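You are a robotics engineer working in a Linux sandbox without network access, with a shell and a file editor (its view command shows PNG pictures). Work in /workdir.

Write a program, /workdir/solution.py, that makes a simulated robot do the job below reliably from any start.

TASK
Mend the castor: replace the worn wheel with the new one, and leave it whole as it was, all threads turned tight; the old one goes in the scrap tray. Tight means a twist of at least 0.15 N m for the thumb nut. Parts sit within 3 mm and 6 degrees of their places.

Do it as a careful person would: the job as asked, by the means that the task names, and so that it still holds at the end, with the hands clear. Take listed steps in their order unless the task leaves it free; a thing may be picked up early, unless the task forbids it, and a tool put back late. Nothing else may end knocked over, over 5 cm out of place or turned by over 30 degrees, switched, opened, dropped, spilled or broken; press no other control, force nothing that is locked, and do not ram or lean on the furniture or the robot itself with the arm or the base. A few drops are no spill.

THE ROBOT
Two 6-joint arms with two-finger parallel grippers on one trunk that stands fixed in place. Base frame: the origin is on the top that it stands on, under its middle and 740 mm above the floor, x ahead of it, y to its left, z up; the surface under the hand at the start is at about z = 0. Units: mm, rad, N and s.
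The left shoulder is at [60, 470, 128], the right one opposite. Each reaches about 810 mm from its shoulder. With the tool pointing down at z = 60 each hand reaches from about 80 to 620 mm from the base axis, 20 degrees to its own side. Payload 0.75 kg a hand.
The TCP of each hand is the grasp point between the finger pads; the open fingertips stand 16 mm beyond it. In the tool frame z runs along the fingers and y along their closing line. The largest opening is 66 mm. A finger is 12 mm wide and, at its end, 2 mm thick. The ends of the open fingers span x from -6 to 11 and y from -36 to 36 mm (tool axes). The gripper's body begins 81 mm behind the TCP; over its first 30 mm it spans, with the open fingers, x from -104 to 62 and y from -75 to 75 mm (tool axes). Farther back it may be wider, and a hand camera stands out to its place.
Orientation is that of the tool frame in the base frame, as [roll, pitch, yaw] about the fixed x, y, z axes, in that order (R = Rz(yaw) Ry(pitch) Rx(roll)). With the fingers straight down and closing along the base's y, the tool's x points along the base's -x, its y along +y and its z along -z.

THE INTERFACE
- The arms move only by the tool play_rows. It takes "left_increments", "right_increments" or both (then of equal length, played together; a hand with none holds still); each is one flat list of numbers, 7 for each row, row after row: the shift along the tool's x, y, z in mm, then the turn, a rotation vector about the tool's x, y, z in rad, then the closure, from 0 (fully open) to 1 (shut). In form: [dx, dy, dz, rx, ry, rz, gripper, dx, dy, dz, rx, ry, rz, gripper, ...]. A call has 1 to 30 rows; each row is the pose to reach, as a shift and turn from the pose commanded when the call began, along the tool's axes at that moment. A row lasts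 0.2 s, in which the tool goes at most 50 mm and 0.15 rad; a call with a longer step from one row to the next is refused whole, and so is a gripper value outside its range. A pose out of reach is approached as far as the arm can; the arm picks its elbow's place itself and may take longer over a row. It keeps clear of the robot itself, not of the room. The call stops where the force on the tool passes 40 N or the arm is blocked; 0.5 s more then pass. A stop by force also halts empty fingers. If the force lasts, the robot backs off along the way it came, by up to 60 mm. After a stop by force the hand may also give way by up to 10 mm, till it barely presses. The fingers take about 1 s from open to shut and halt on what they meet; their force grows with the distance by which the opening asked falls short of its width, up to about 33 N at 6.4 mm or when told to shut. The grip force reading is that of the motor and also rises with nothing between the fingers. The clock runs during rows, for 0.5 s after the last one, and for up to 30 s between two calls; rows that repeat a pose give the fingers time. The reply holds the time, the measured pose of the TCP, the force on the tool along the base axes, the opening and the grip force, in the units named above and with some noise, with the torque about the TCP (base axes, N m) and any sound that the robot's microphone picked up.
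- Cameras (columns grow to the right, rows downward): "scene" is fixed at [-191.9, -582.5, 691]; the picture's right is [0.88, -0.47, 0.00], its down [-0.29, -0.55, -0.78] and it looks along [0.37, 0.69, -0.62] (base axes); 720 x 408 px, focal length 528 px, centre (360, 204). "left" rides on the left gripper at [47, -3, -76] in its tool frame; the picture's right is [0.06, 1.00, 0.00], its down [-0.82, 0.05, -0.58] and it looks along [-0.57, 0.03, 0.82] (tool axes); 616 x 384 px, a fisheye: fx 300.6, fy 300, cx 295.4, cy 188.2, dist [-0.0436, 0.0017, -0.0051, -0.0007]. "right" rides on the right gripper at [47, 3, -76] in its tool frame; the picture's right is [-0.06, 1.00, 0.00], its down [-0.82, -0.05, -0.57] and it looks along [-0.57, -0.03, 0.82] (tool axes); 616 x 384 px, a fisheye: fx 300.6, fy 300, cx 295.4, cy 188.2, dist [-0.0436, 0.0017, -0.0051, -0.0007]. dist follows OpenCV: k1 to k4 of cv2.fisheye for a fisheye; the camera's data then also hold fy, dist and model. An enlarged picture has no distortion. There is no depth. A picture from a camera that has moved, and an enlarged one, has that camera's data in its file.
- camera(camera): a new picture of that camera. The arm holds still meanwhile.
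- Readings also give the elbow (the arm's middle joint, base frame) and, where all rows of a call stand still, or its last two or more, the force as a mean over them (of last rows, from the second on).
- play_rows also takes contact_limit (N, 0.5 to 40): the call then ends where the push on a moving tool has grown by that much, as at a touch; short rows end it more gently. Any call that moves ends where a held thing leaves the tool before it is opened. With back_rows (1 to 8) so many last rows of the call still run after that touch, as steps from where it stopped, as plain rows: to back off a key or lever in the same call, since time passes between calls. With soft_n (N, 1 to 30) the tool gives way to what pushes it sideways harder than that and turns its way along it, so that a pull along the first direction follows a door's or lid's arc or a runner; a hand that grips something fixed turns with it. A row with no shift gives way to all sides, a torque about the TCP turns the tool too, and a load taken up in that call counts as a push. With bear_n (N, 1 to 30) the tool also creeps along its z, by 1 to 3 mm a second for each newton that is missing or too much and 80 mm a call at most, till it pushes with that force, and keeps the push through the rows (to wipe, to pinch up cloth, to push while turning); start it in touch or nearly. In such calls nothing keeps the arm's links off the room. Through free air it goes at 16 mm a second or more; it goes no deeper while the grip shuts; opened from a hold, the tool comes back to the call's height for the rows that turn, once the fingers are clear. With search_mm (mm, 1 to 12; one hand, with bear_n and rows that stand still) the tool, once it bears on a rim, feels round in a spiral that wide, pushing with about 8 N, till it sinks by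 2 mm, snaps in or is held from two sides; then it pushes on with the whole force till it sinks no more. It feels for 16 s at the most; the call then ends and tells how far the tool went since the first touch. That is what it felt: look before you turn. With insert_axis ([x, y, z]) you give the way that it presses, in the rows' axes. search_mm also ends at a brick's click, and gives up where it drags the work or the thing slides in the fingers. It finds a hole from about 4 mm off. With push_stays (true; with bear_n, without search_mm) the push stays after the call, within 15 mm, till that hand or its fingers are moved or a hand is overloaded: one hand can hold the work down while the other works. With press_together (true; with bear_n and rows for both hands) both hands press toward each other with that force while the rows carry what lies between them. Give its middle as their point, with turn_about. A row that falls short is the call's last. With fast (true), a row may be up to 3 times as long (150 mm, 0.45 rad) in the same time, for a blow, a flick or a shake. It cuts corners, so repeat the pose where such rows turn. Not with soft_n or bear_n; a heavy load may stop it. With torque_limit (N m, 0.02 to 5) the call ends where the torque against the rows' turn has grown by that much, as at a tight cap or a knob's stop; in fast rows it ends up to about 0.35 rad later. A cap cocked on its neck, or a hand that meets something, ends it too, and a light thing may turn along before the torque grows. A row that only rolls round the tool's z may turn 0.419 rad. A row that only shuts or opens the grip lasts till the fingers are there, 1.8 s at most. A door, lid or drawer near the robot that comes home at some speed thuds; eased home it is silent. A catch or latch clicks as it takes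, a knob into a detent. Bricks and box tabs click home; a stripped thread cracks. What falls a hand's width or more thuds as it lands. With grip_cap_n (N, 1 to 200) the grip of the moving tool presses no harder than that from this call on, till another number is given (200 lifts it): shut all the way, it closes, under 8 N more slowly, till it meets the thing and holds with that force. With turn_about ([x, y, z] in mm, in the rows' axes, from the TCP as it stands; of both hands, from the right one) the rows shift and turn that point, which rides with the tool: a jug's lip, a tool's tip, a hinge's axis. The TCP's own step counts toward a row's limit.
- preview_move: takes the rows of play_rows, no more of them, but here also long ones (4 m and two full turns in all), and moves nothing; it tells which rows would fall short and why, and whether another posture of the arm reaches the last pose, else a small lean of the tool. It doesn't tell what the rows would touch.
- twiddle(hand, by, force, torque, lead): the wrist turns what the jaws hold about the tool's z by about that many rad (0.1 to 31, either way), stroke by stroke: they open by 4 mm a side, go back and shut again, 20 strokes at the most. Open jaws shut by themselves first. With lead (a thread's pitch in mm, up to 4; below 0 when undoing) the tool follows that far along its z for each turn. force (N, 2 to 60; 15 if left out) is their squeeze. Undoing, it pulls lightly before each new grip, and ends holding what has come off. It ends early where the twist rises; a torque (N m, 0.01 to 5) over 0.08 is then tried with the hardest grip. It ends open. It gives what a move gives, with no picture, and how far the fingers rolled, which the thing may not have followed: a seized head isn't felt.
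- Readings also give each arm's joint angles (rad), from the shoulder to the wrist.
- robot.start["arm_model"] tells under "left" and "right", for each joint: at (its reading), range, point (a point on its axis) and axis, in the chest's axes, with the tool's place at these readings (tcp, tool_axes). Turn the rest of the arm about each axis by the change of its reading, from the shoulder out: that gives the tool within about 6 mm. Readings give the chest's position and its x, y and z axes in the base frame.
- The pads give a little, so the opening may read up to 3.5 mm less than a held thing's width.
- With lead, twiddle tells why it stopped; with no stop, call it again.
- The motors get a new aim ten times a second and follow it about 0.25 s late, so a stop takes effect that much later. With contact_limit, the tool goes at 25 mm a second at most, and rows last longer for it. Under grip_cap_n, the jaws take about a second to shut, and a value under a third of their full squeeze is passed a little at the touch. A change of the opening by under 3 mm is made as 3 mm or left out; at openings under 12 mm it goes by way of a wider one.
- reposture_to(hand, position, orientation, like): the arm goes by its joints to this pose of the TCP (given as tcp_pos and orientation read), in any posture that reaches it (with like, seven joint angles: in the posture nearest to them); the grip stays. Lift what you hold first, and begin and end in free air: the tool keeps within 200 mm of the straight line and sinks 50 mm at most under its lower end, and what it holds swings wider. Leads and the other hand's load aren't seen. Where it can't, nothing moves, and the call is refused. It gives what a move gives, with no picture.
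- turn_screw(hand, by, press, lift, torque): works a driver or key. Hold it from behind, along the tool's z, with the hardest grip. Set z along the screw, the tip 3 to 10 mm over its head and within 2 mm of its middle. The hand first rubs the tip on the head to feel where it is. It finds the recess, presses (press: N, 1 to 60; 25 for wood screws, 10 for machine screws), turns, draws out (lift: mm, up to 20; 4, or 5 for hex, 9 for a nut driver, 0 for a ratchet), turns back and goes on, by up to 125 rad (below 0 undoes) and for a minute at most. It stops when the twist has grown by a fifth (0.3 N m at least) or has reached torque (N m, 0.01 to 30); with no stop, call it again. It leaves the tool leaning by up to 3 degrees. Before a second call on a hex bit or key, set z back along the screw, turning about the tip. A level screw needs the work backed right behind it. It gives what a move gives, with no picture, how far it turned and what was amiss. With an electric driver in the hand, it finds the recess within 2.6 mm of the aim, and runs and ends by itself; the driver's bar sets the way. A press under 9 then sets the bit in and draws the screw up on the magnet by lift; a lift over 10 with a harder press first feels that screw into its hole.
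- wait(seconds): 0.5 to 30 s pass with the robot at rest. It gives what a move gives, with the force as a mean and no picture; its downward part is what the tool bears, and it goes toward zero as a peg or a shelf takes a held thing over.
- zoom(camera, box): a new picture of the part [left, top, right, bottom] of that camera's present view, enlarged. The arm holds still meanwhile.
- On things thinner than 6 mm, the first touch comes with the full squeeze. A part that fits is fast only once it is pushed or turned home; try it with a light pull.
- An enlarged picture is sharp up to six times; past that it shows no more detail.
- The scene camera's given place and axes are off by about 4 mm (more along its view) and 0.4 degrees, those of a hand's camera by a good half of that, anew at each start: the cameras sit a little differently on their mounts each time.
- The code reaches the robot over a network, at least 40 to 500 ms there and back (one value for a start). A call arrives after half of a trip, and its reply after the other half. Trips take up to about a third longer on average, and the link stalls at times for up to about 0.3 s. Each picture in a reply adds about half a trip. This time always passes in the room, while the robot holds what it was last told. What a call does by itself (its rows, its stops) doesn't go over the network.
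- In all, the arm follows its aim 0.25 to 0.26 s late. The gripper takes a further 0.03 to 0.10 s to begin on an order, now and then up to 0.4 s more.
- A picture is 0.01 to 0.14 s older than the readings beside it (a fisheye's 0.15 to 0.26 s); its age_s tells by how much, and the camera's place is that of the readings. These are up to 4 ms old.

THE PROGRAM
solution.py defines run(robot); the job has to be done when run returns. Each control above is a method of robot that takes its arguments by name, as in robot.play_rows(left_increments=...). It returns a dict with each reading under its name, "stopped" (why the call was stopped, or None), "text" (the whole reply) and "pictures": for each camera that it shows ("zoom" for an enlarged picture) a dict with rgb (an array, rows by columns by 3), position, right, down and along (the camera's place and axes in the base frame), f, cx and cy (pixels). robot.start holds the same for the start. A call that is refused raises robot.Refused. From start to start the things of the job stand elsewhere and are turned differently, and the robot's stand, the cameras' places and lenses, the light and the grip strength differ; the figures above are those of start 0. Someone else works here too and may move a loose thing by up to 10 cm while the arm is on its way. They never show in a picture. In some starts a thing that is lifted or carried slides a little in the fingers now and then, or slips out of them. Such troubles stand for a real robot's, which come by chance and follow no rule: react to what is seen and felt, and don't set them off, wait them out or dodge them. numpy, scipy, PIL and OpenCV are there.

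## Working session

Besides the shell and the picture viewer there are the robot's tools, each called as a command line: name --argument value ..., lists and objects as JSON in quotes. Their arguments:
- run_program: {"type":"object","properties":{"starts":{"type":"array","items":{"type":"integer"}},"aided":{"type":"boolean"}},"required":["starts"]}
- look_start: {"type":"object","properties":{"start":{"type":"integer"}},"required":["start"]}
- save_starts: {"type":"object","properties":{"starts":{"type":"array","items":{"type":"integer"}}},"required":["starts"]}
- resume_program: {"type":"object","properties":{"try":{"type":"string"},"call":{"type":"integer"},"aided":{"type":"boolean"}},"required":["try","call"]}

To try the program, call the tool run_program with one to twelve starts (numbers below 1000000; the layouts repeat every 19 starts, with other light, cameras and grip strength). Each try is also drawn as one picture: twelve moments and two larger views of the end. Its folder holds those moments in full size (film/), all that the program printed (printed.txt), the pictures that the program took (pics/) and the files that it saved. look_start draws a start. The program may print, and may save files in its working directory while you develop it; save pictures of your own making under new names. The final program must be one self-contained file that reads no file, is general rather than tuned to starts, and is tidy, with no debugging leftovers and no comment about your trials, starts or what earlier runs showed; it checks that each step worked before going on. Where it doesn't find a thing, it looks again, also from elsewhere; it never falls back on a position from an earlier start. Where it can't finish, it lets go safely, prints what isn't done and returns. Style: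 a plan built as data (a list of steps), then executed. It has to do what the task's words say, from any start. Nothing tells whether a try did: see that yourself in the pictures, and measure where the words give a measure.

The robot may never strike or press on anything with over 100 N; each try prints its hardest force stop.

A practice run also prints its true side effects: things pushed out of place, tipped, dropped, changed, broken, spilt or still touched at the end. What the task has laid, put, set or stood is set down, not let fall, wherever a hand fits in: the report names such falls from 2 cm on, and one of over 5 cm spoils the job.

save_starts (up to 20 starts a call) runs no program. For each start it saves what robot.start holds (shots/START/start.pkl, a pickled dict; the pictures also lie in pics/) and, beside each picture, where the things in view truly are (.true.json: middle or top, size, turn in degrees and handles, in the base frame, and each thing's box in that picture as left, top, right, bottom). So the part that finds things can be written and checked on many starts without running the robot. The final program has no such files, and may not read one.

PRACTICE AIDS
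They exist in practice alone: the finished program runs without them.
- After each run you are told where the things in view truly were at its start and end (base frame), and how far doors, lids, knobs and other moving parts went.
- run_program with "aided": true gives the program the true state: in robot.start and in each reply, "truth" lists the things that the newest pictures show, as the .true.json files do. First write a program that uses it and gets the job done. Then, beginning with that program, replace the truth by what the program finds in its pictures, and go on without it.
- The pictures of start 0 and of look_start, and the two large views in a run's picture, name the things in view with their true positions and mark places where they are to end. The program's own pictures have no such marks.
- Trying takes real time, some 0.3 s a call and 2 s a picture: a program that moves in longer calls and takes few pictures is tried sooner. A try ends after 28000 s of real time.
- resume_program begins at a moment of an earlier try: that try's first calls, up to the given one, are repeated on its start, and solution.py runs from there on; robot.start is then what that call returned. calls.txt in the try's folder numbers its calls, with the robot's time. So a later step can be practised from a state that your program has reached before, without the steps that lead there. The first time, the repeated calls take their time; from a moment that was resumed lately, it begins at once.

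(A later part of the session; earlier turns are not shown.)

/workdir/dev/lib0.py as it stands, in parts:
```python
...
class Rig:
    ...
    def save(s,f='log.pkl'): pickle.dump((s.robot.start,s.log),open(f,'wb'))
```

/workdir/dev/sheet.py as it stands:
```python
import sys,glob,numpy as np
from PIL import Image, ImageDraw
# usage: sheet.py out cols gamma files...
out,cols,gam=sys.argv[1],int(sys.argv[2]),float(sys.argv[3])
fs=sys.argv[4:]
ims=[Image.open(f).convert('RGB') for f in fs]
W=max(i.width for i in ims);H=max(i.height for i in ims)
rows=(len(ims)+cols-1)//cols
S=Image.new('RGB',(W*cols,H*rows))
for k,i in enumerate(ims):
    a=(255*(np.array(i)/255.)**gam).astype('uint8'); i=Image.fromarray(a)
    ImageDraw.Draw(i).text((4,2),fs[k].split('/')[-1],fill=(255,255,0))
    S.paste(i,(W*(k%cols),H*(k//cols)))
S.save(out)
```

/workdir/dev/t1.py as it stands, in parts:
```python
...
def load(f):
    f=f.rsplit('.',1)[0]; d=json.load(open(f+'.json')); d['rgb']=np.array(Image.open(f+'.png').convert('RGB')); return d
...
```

View /workdir/v/a.png

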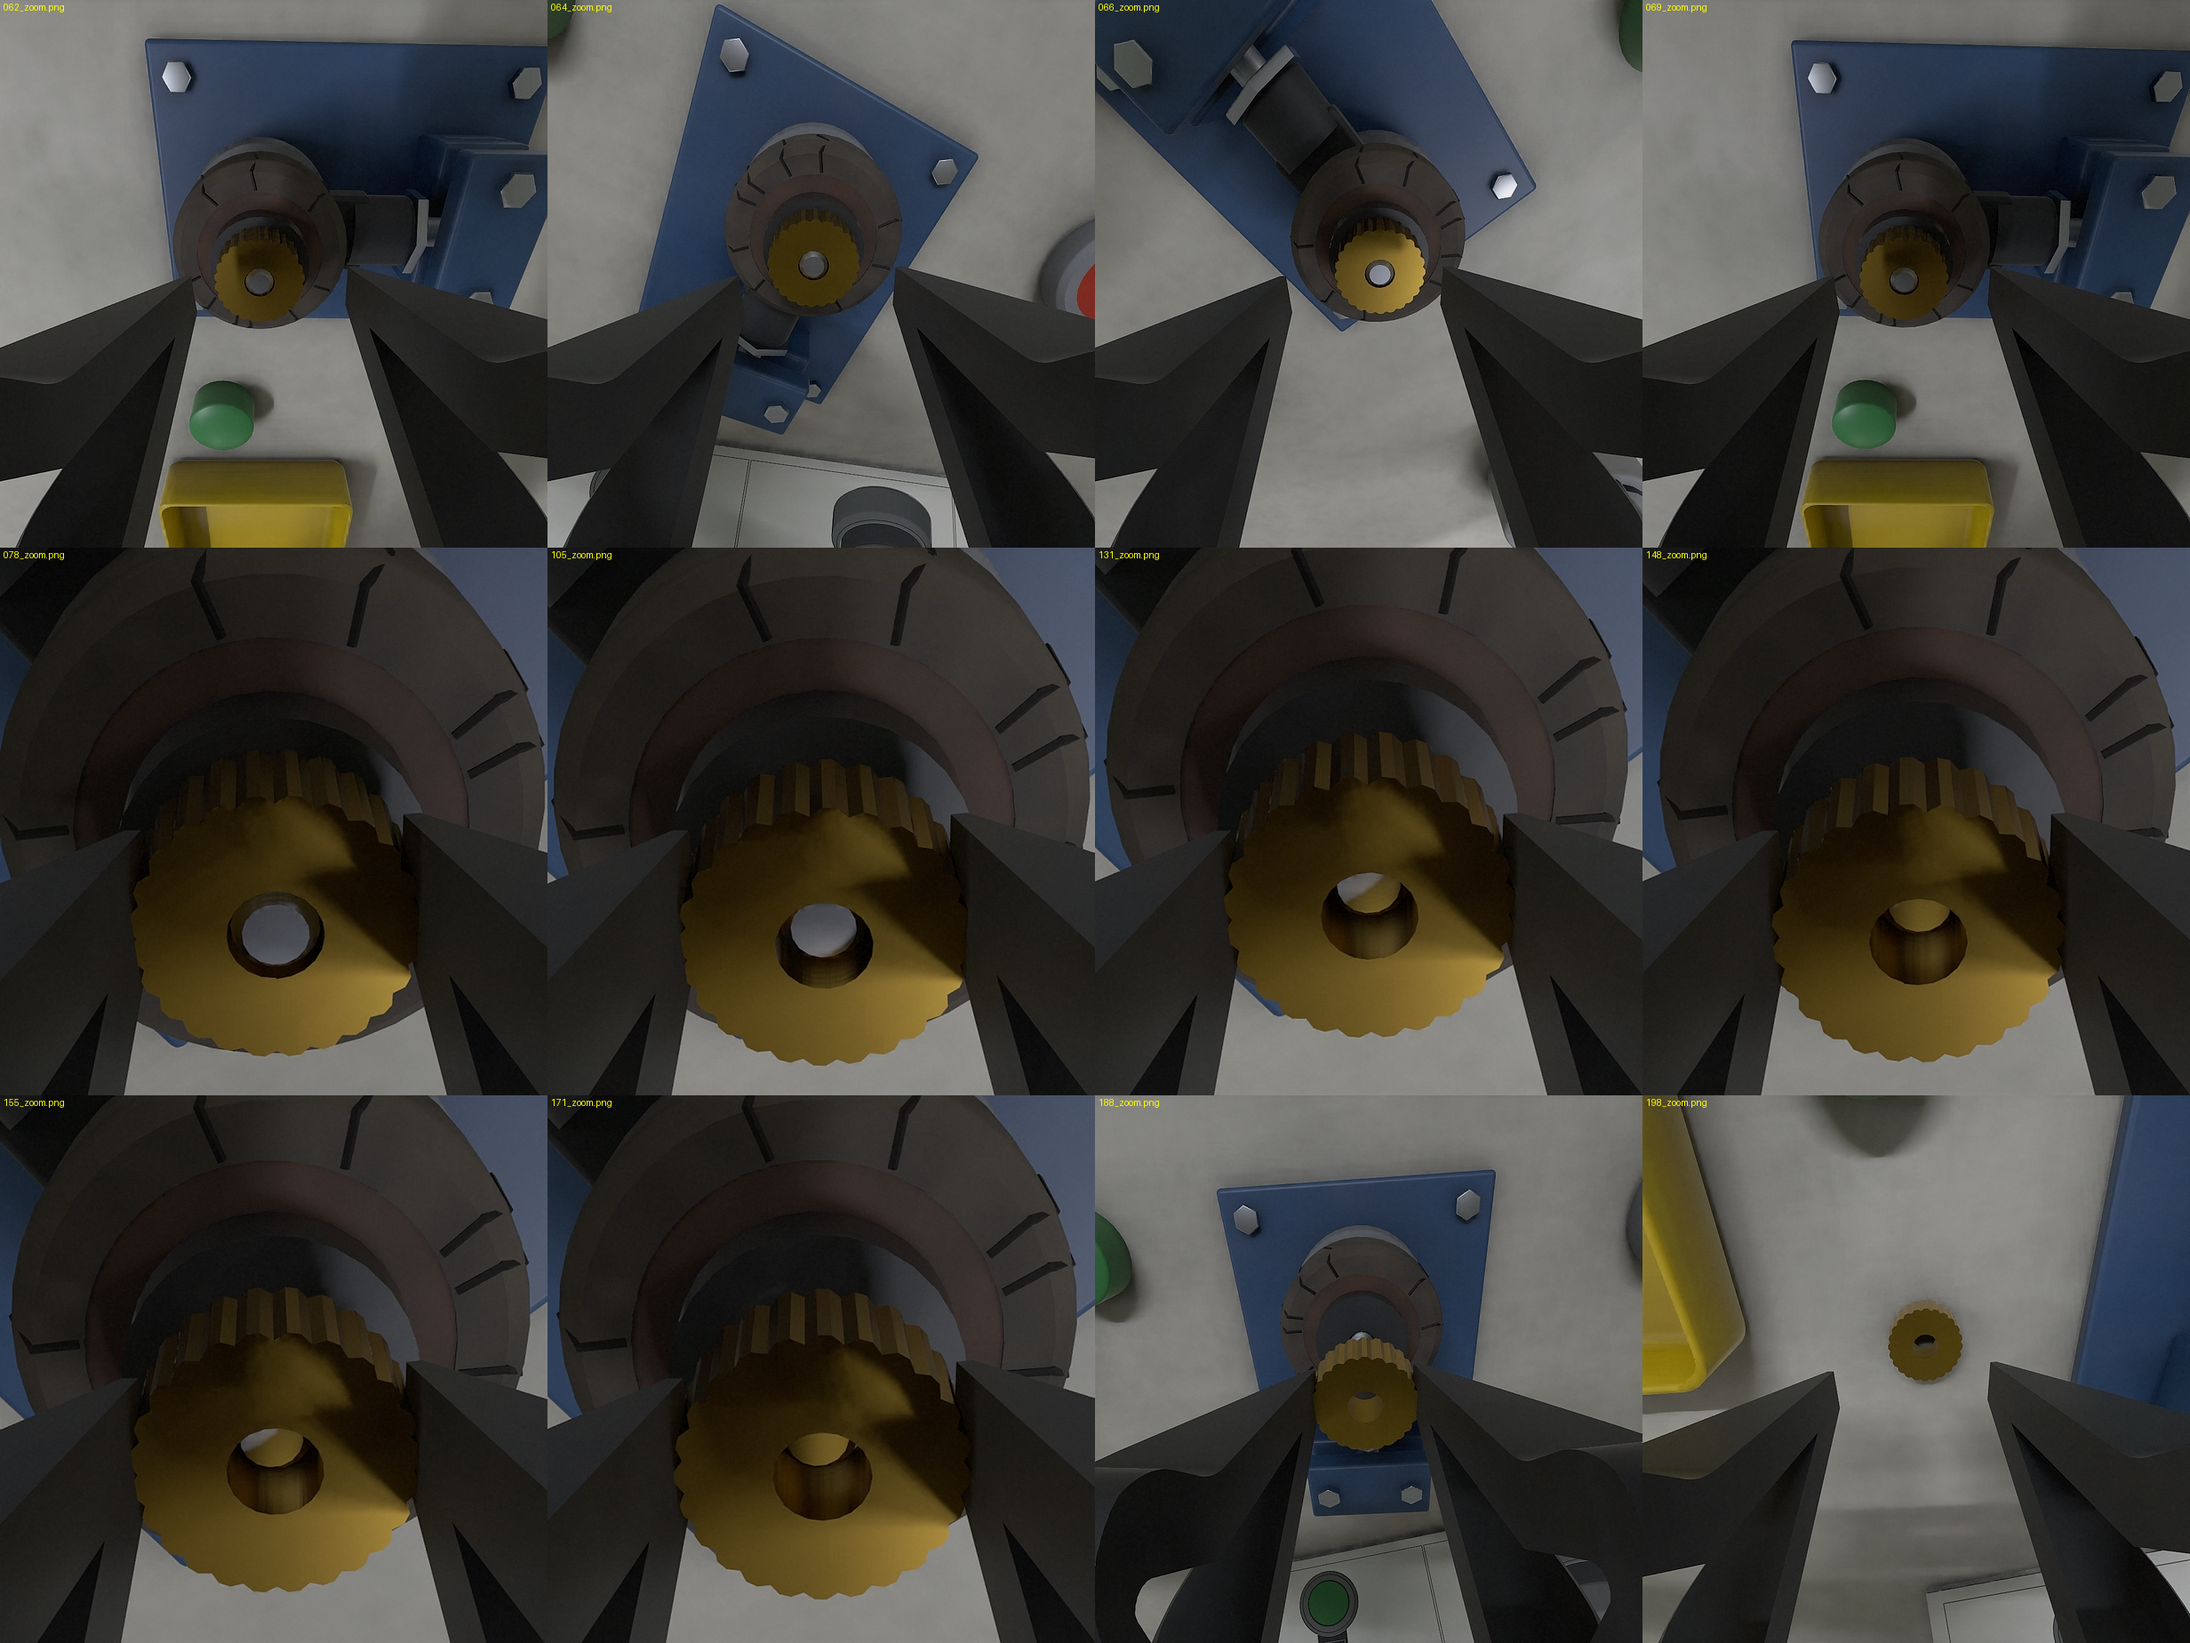

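```bash
cd /workdir; python3 dev/sheet.py v/a.png 6 0.8 $(ls runs/01[4-5]_start3/pics/*zoom.png | tail -n +3 | head -30); python3 - <<'E'
from PIL import Image
i=Image.open('/workdir/v/a.png'); i.resize((i.width*55//100,i.height*55//100),Image.LANCZOS).save('/workdir/v/a.png')
E
cat runs/014_start3/printed.txt | cut -c1-200 | head -70
```

```text
nut up #3 t216 [240.5 -20.  129.1] [ -0.8  -0.4 -85.8] F [1.1, 0.7, -3.9] M [0.13, 0.0, 0.0] w 23.8 33.3  
       thumb nut [240.0, -20.0, 116.0] -52.0 1 [110.0, 122.0]
   jig n 411 res 0.11 Q [1.07 0.72 3.15] d [-4.36  2.64 -1.43]
put #11 t229 [ 302.5 -136.5   20.4] [ 0.4 -0.3 -0.3] F [2.5, 2.6, -0.1] M [0.06, -0.03, -0.04] w 23.8 33.5 stopped in row 10 (right hand): the force on the tool changed by as much as was asked; the co
       thumb nut [305.0, -136.0, 6.0] 35.0 2 [0.0, 12.0]
       thumb nut [305.0, -136.0, 6.0] 35.0 0 [0.0, 11.0]
   jig n 531 res 0.10 Q [1.13 0.92 3.46] d [-4.46  2.32 -1.41]
   jig n 543 res 0.14 Q [1.14 0.94 3.26] d [-4.01  2.73 -0.79]
spacer #24 t243 [242.4 -20.6  90. ] [-0.2  0.  -0. ] F [-1.8, -3.7, 0.2] M [-0.12, 0.01, -0.02] w 43.7 0.1  
 #25 t244 [242.2 -20.2  90. ] [-0.2  0.   0.4] F [-1.1, -3.3, 2.5] M [-0.1, -0.02, 0.0] w 29.7 32.8  
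up #27 t248 [241.6 -20.6 127.2] [-0.6  0.2  0.1] F [1.7, 1.8, -2.9] M [0.15, -0.13, 0.02] w 29.7 33.1  
       spacer [239.0, -21.0, 115.0] -90.0 0 [111.0, 120.0]
   jig n 465 res 0.12 Q [1.16 0.99 3.37] d [-4.12  2.55 -1.76]
put #32 t256 [ 381.  -150.    15.4] [-0.2 -0.1 -0.2] F [0.8, 0.2, 1.7] M [0.09, -0.12, 0.02] w 29.7 33.2 stopped in row 12 (right hand): the force on the tool changed by as much as was asked; the comm
       spacer [381.0, -151.0, 4.0] -90.0 1 [0.0, 8.0]
       spacer [380.0, -151.0, 4.0] -90.0 0 [0.0, 8.0]
   jig n 535 res 0.10 Q [1.01 0.92 3.47] d [-4.56  2.22 -1.81]
   jig n 607 res 0.15 Q [1.15 0.94 3.24] d [-4.07  2.63 -1.62]
wheel #46 t272 [241.4 -21.1  71. ] [-0.4 -0.  -0.1] F [0.7, 2.4, -3.8] M [0.16, -0.03, 0.0] w 65.9 0.0  
 #47 t274 [241.3 -20.3  72.6] [-0.2 -0.3  0.2] F [4.3, 6.1, -0.9] M [-0.1, 0.07, -0.01] w 57.0 33.0  
up #49 t279 [241.  -21.3 131.7] [-0.6 -0.   0.1] F [0.6, 1.9, -3.1] M [0.14, -0.07, 0.0] w 57.0 33.2  
       worn wheel [239.0, -21.0, 123.0] -88.0 0 [112.0, 134.0]
   jig n 338 res 0.15 Q [1.15 0.86 3.41] d [-4.6   2.46 -1.99]
put #54 t287 [ 239.9 -280.9   23.7] [-0.2  0.1 -0.1] F [1.1, 1.1, 0.6] M [0.06, -0.06, 0.02] w 57.0 33.2 stopped in row 9 (right hand): the force on the tool changed by as much as was asked; the comma
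       worn wheel [240.0, -280.0, 15.0] -89.0 0 [4.0, 26.0]
       worn wheel [240.0, -280.0, 15.0] -89.0 0 [4.0, 26.0]
   jig n 546 res 0.10 Q [1.15 0.94 3.41] d [-4.16  2.69 -1.61]
   jig n 448 res 0.07 Q [1.04 1.06 3.29] d [-4.65  2.78 -1.34]
   jig n 583 res 0.12 Q [1.15 0.91 3.33] d [-4.37  2.52 -1.73]
mount [ 0.79  0.46 -4.79] 100 0.1732740536433643
   jig n 454 res 0.10 Q [ 2.99 -0.8  -2.4 ] d [ 2.47  6.36 -3.4 ]
   jig n 543 res 0.13 Q [ 3.03 -0.95 -2.88] d [ 2.29  5.71 -3.36]
at wheel #83 t318 [213.9 131.1  21.6] [0.1 0.1 0.2] F [2.5, -5.1, -0.4] M [0.15, 0.03, -0.04] w 65.9 0.1  
 #85 t320 [213.8 132.   20.8] [-0. -0.  0.] F [1.4, -2.0, -0.4] M [-0.18, -0.11, 0.01] w 56.2 33.0  
       new wheel [212.0, 132.0, 11.0] -49.0 0 [0.0, 22.0]
   jig n 362 res 0.14 Q [ 2.92 -0.98 -2.82] d [ 2.65  6.75 -3.57]
   jig n 478 res 0.15 Q [ 2.96 -0.91 -2.9 ] d [ 2.73  5.71 -4.01]
over #94 t328 [242.  -20.7 122.1] [ 0.1  0.1 -0.1] F [0.8, -1.8, -4.4] M [-0.08, -0.01, 0.02] w 55.6 31.5  
       new wheel [240.0, -21.0, 113.0] -50.0 1 [102.0, 125.0]
```

View /workdir/v/a.png

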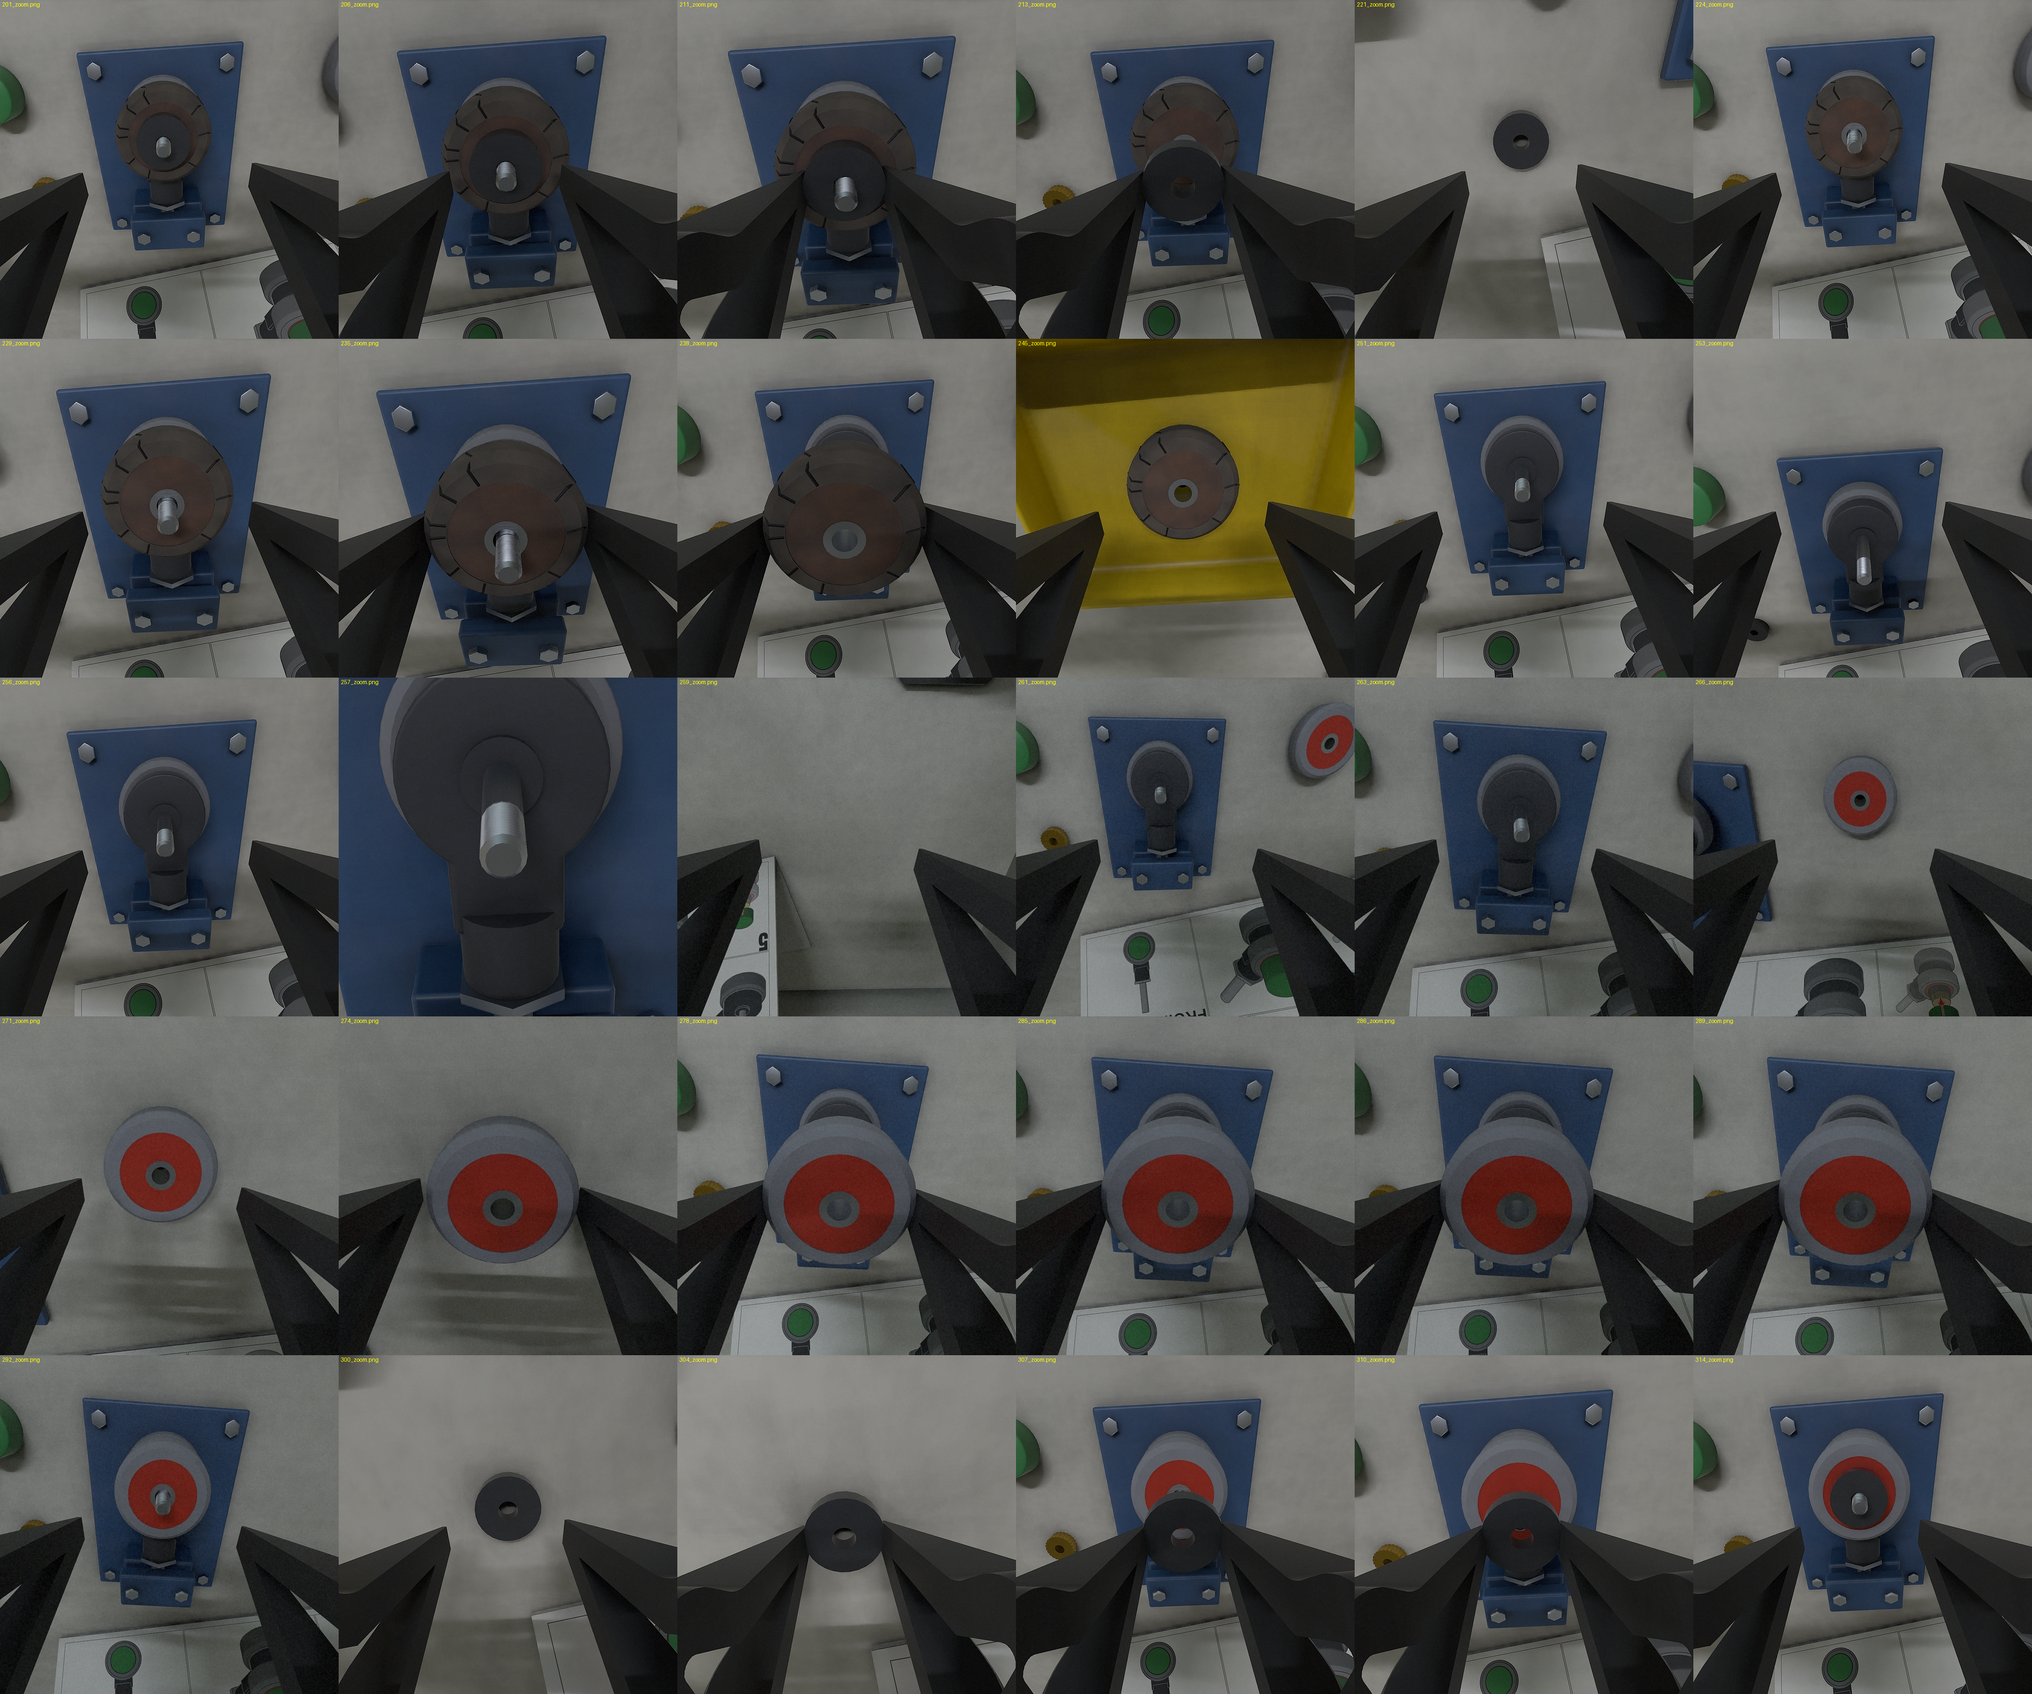

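```bash
cd /workdir; python3 - <<'E'
import pickle,numpy as np
st=pickle.load(open('shots/0/start.pkl','rb'))
print([k for k in st]); m=st['arm_model']['left']; print(m['range'], m['at']); print(st['arm_model']['right']['range'])
E
grep -h -i "heard\|short\|left the\|stopped in" runs/*/printed.txt | cut -c1-420 | sed 's/.*\(heard\|stopped in\|short\)/\1/' | sort | uniq -c | sort -rn | head -30; sed -n 1,40p runs/017_start3/printed.txt | cut -c1-600
```

```text
['stopped', 'text', 'time_s', 'left_tcp_pos', 'left_orientation', 'left_wrist_force', 'left_moment', 'left_gripper_width', 'left_grip_force', 'left_joint angles', 'left_elbow', 'right_tcp_pos', 'right_orientation', 'right_wrist_force', 'right_moment', 'right_gripper_width', 'right_grip_force', 'right_joint angles', 'right_elbow', 'chest position', 'chest axes', 'pictures', 'arm_model']
[[-3.05433, 3.05433], [-1.81514, 1.22173], [0.0, 0.0], [0.03491, 3.10669], [-3.05433, 3.05433], [-1.8326, 2.19911], [-3.05433, 3.05433]] [1.05069, 0.27018, 0.0, 0.99292, -0.00035, 1.89438, 1.0465]
[[-3.05433, 3.05433], [-1.81514, 1.22173], [0.0, 0.0], [0.03491, 3.10669], [-3.05433, 3.05433], [-1.8326, 2.19911], [-3.05433, 3.05433]]
      8 short by 1.0 mm and 0.192 rad)']
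      2 stopped in row 10 (right hand): the force on the tool changed by as much as was asked; the commanded pose now lies on the row's line, as far along a
      2 short by 40.0 mm and 0.122 rad; no clear posture reaches the last pose from here; it does with the tool turned by [-0.192
      2 short by 1.0 mm and 0.175 rad)']
      1 stopped in row 9 (right hand): the force on the tool changed by as much as was asked; the commanded pose now lies on the row's line, as far along as th
      1 stopped in row 8 (left hand): the force on the tool changed by as much 
      1 stopped in row 5 (right hand): it sank and bears again, or is held from two sides; the commanded pose is now the measured one
      1 stopped in row 5 (right hand): it sank and bears again, or is held fro ['the right tool went since the first touch: [-1.0, -1.7, -4.2]']
      1 stopped in row 3 (right hand): the torque grew by the amount asked; th ['stops so far: 3, the hardest at 48 N']
      1 stopped in row 12 (right hand): the force on the tool changed by as much as was asked; the commanded pose now lies on the row's line, as far along as 
      1 stopped in row 12 (right hand): the force on the tool changed by as mu 
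      1 stopped in row 10 (right hand): the torque grew by the amount asked; the commanded pose is now the measured one
      1 stopped in row 1 (right hand): the force on the tool changed by as muc 
      1 short by 94.0 mm and 0.419 rad; no clear posture reaches the last pose from here; it does with the tool turned by [-0.087, 0.524, 0.0] rad about the base axes)
      1 short by 9.0 mm and 0.052 rad; no clear posture reaches the last pose from here; it does with the tool turned by [-0.052, 0.262, 0.0] rad about the base axes)
      1 short by 87.0 mm and 0.244 rad; no clear posture reaches the last pose from here; it does with the tool turned by [-0.367
      1 short by 87.0 mm and 0.175 rad; no clear posture reaches the last pose from here; it does with the tool turned by [-0.454
      1 short by 86.0 mm and 0.349 rad; no clear posture reaches the last pose from here; it does with the tool turned by [-0.262
      1 short by 85.0 mm and 0.942 rad; no clear posture reaches the last pose from here; it does with the tool turned by [-0.454
      1 short by 85.0 mm and 0.873 rad; no clear posture reaches the last pose from here; it does with the tool turned by [-0.262
      1 short by 85.0 mm and 0.785 rad; no clear posture reaches the last pose from here; it does with the tool turned by [-0.367
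      1 short by 85.0 mm and 0.681 rad; no clear posture reaches the last pose from here; it does with the tool turned by [0.262,
      1 short by 85.0 mm and 0.593 rad; no clear posture reaches the last pose from here; it does with the tool turned by [0.14, 
      1 short by 85.0 mm and 0.506 rad; no clear posture reaches the last pose from here; it does with the tool turned by [0.0, 0
      1 short by 85.0 mm and 0.436 rad; no clear posture reaches the last pose from here; it does with the tool turned by [-0.14,
      1 short by 85.0 mm and 0.349 rad; no clear posture reaches the last pose from here; it does with the tool turned by [-0.087, 0.524, 0.0] rad about the base axes)
      1 short by 85.0 mm and 0.262 rad; no clear posture reaches the last pose from here; it does with the tool turned by [-0.367
      1 short by 85.0 mm and 0.175 rad; no clear posture reaches the last pose from here; it does with the tool turned by [-0.262
      1 short by 85.0 mm and 0.087 rad; no clear posture reaches the last pose from here; it does with the tool turned by [-0.454
      1 short by 85.0 mm and 0.07 rad; no clear posture reaches the last pose from here; it does with the tool turned by [-0.262,
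near #2 t389 [243.4 -18.3 115.9] [ 0.2 -0.  -0.1] F [0.6, 0.6, 1.4] M [-0.12, 0.09, 0.02] w 24.0 33.1  
       thumb nut [241.0, -18.0, 102.0] 36.0 0 [96.0, 108.0]
search #3 t401 [242.3 -20.1 109.3] [ 0.  -0.2  0. ] F [2.3, 5.3, 5.6] M [-0.19, 0.12, 0.0] w 24.0 33.2 stopped in row 5 (right hand): it sank and bears again, or is held fro ['the right tool went since the first touch: [-1.0, -1.7, -4.2]']
time_s: 400.7
left_tcp_pos: [243.7, 346.1, 205.4]
left_orientation: [-3.066, -0.019, -3.091]
left_wrist_force: [0.3, 0.9, -0.1]
left_mean force: [0.35, -0.16, -0.01]
left_moment: [0.05, 0.0, 0.01]
left_gripper_width: 65.9
left_grip_force: 0.0
left_joint angles: [0.527, -0.471, 0.0, 2.101, 0.073, 1.487, 0.572]
left_elbow: [-12.0, 512.0, 421.8]
right_tcp_pos: [246.5, -22.7, 110.8]
right_orientation: [-3.122, 0.019, 3.084]
right_wrist_force: [2.3, 5.3, 5.6]
right_mean force: [-0.4, -1.23, 6.23]
right_moment: [-0.19, 0.12, 0.0]
right_gripper_width: 24.0
right_grip_force: 33.2
right_joint angles: [1.185, 0.483, 0.0, 1.272, -0.023, 1.396, 1.248]
right_elbow: [132.0, -292.0, 365.9]
right joints allow a turn about the tool's z of: [1.745, -4.189]
the right tool went since the first touch: [-1.0, -1.7, -4.2]
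chest position: [0.1, -0.0, 128.0]
chest axes: [[1.0, 0.0, 0.0], [0.0, 1.0, 0.0], [0.0, 0.0, 1.0]]
stopped in row 5 (right hand): it sank and bears again, or is held from two sides; the commanded pose is now the measured one
       thumb nut [240.0, -20.0, 95.0] 36.0 0 [90.0, 101.0]
open #5 t402 [242.3 -19.5 108.3] [ 0.3 -0.3  0. ] F [1.5, 3.3, 1.8] M [-0.15, 0.07, 0.0] w 37.8 0.0  
       thumb nut [240.0, -20.0, 95.0] 36.0 0 [90.0, 101.0]
   jig n 275 res 0.09 Q [1.05 0.7  3.28] d [-3.31  0.38 -1.65]
  back #10 t407 [239.9 -19.  109.5] [  0.2  -0.1 114.8] F [-1.9, -5.4, -1.0] M [0.06, -0.12, 0.0] w 37.8 0.1  
  shut #11 t408 [238.1 -18.8 109. ] [  0.1   0.1 114.9] F [-1.2, -2.4, 3.7] M [-0.09, 0.03, 0.03] w 24.6 33.0  
turned #12 t412 [238.9 -24.4 108.1] [  -1.3   -0.8 -103.4] F [-3.5, -10.2, 7.8] M [-0.28, 0.06, 0.04] w 24.0 33.5  ['right hand out of reach, approached as far as the arm can: row 10 (row 10: joint 6 at its end (1 is at the shoulder); short by 1.0 mm and 0.192 rad)']
       thumb nut [240.0, -20.0, 95.0] -176.0 0 [89.0, 100.0]
  back #17 t419 [240.  -22.1 106.4] [ -0.2   0.3 114.2] F [-0.8, -3.7, -2.2] M [0.1, -0.08, 0.05] w 37.8 0.2  
  shut #18 t420 [239.5 -22.1 106.5] [ -0.1   0.4 114.2] F [-1.1, -2.6, 0.1] M [0.04, 0.03, 0.0] w 23.8 32.9  
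turned #19 t423 [239.6 -21.8 105.9] [  -0.4   -0.2 -103.2] F [-2.6, -5.8, 0.3] M [0.17, -0.12, 0.04] w 23.8 33.3  ['right hand out of reach, approached as far as the arm can: row 10 (row 10: joint 6 at its end (1 is at the shoulder); short by 1.0 mm and 0.192 rad)']
       thumb nut [240.0, -20.0, 94.0] -33.0 0 [88.0, 99.0]
  back #22 t428 [240.8 -20.  107.4] [ -0.1  -0.2 115. ] F [-0.4, -2.4, -0.1] M [0.15, 0.0, 0.0] w 37.8 0.0  
```

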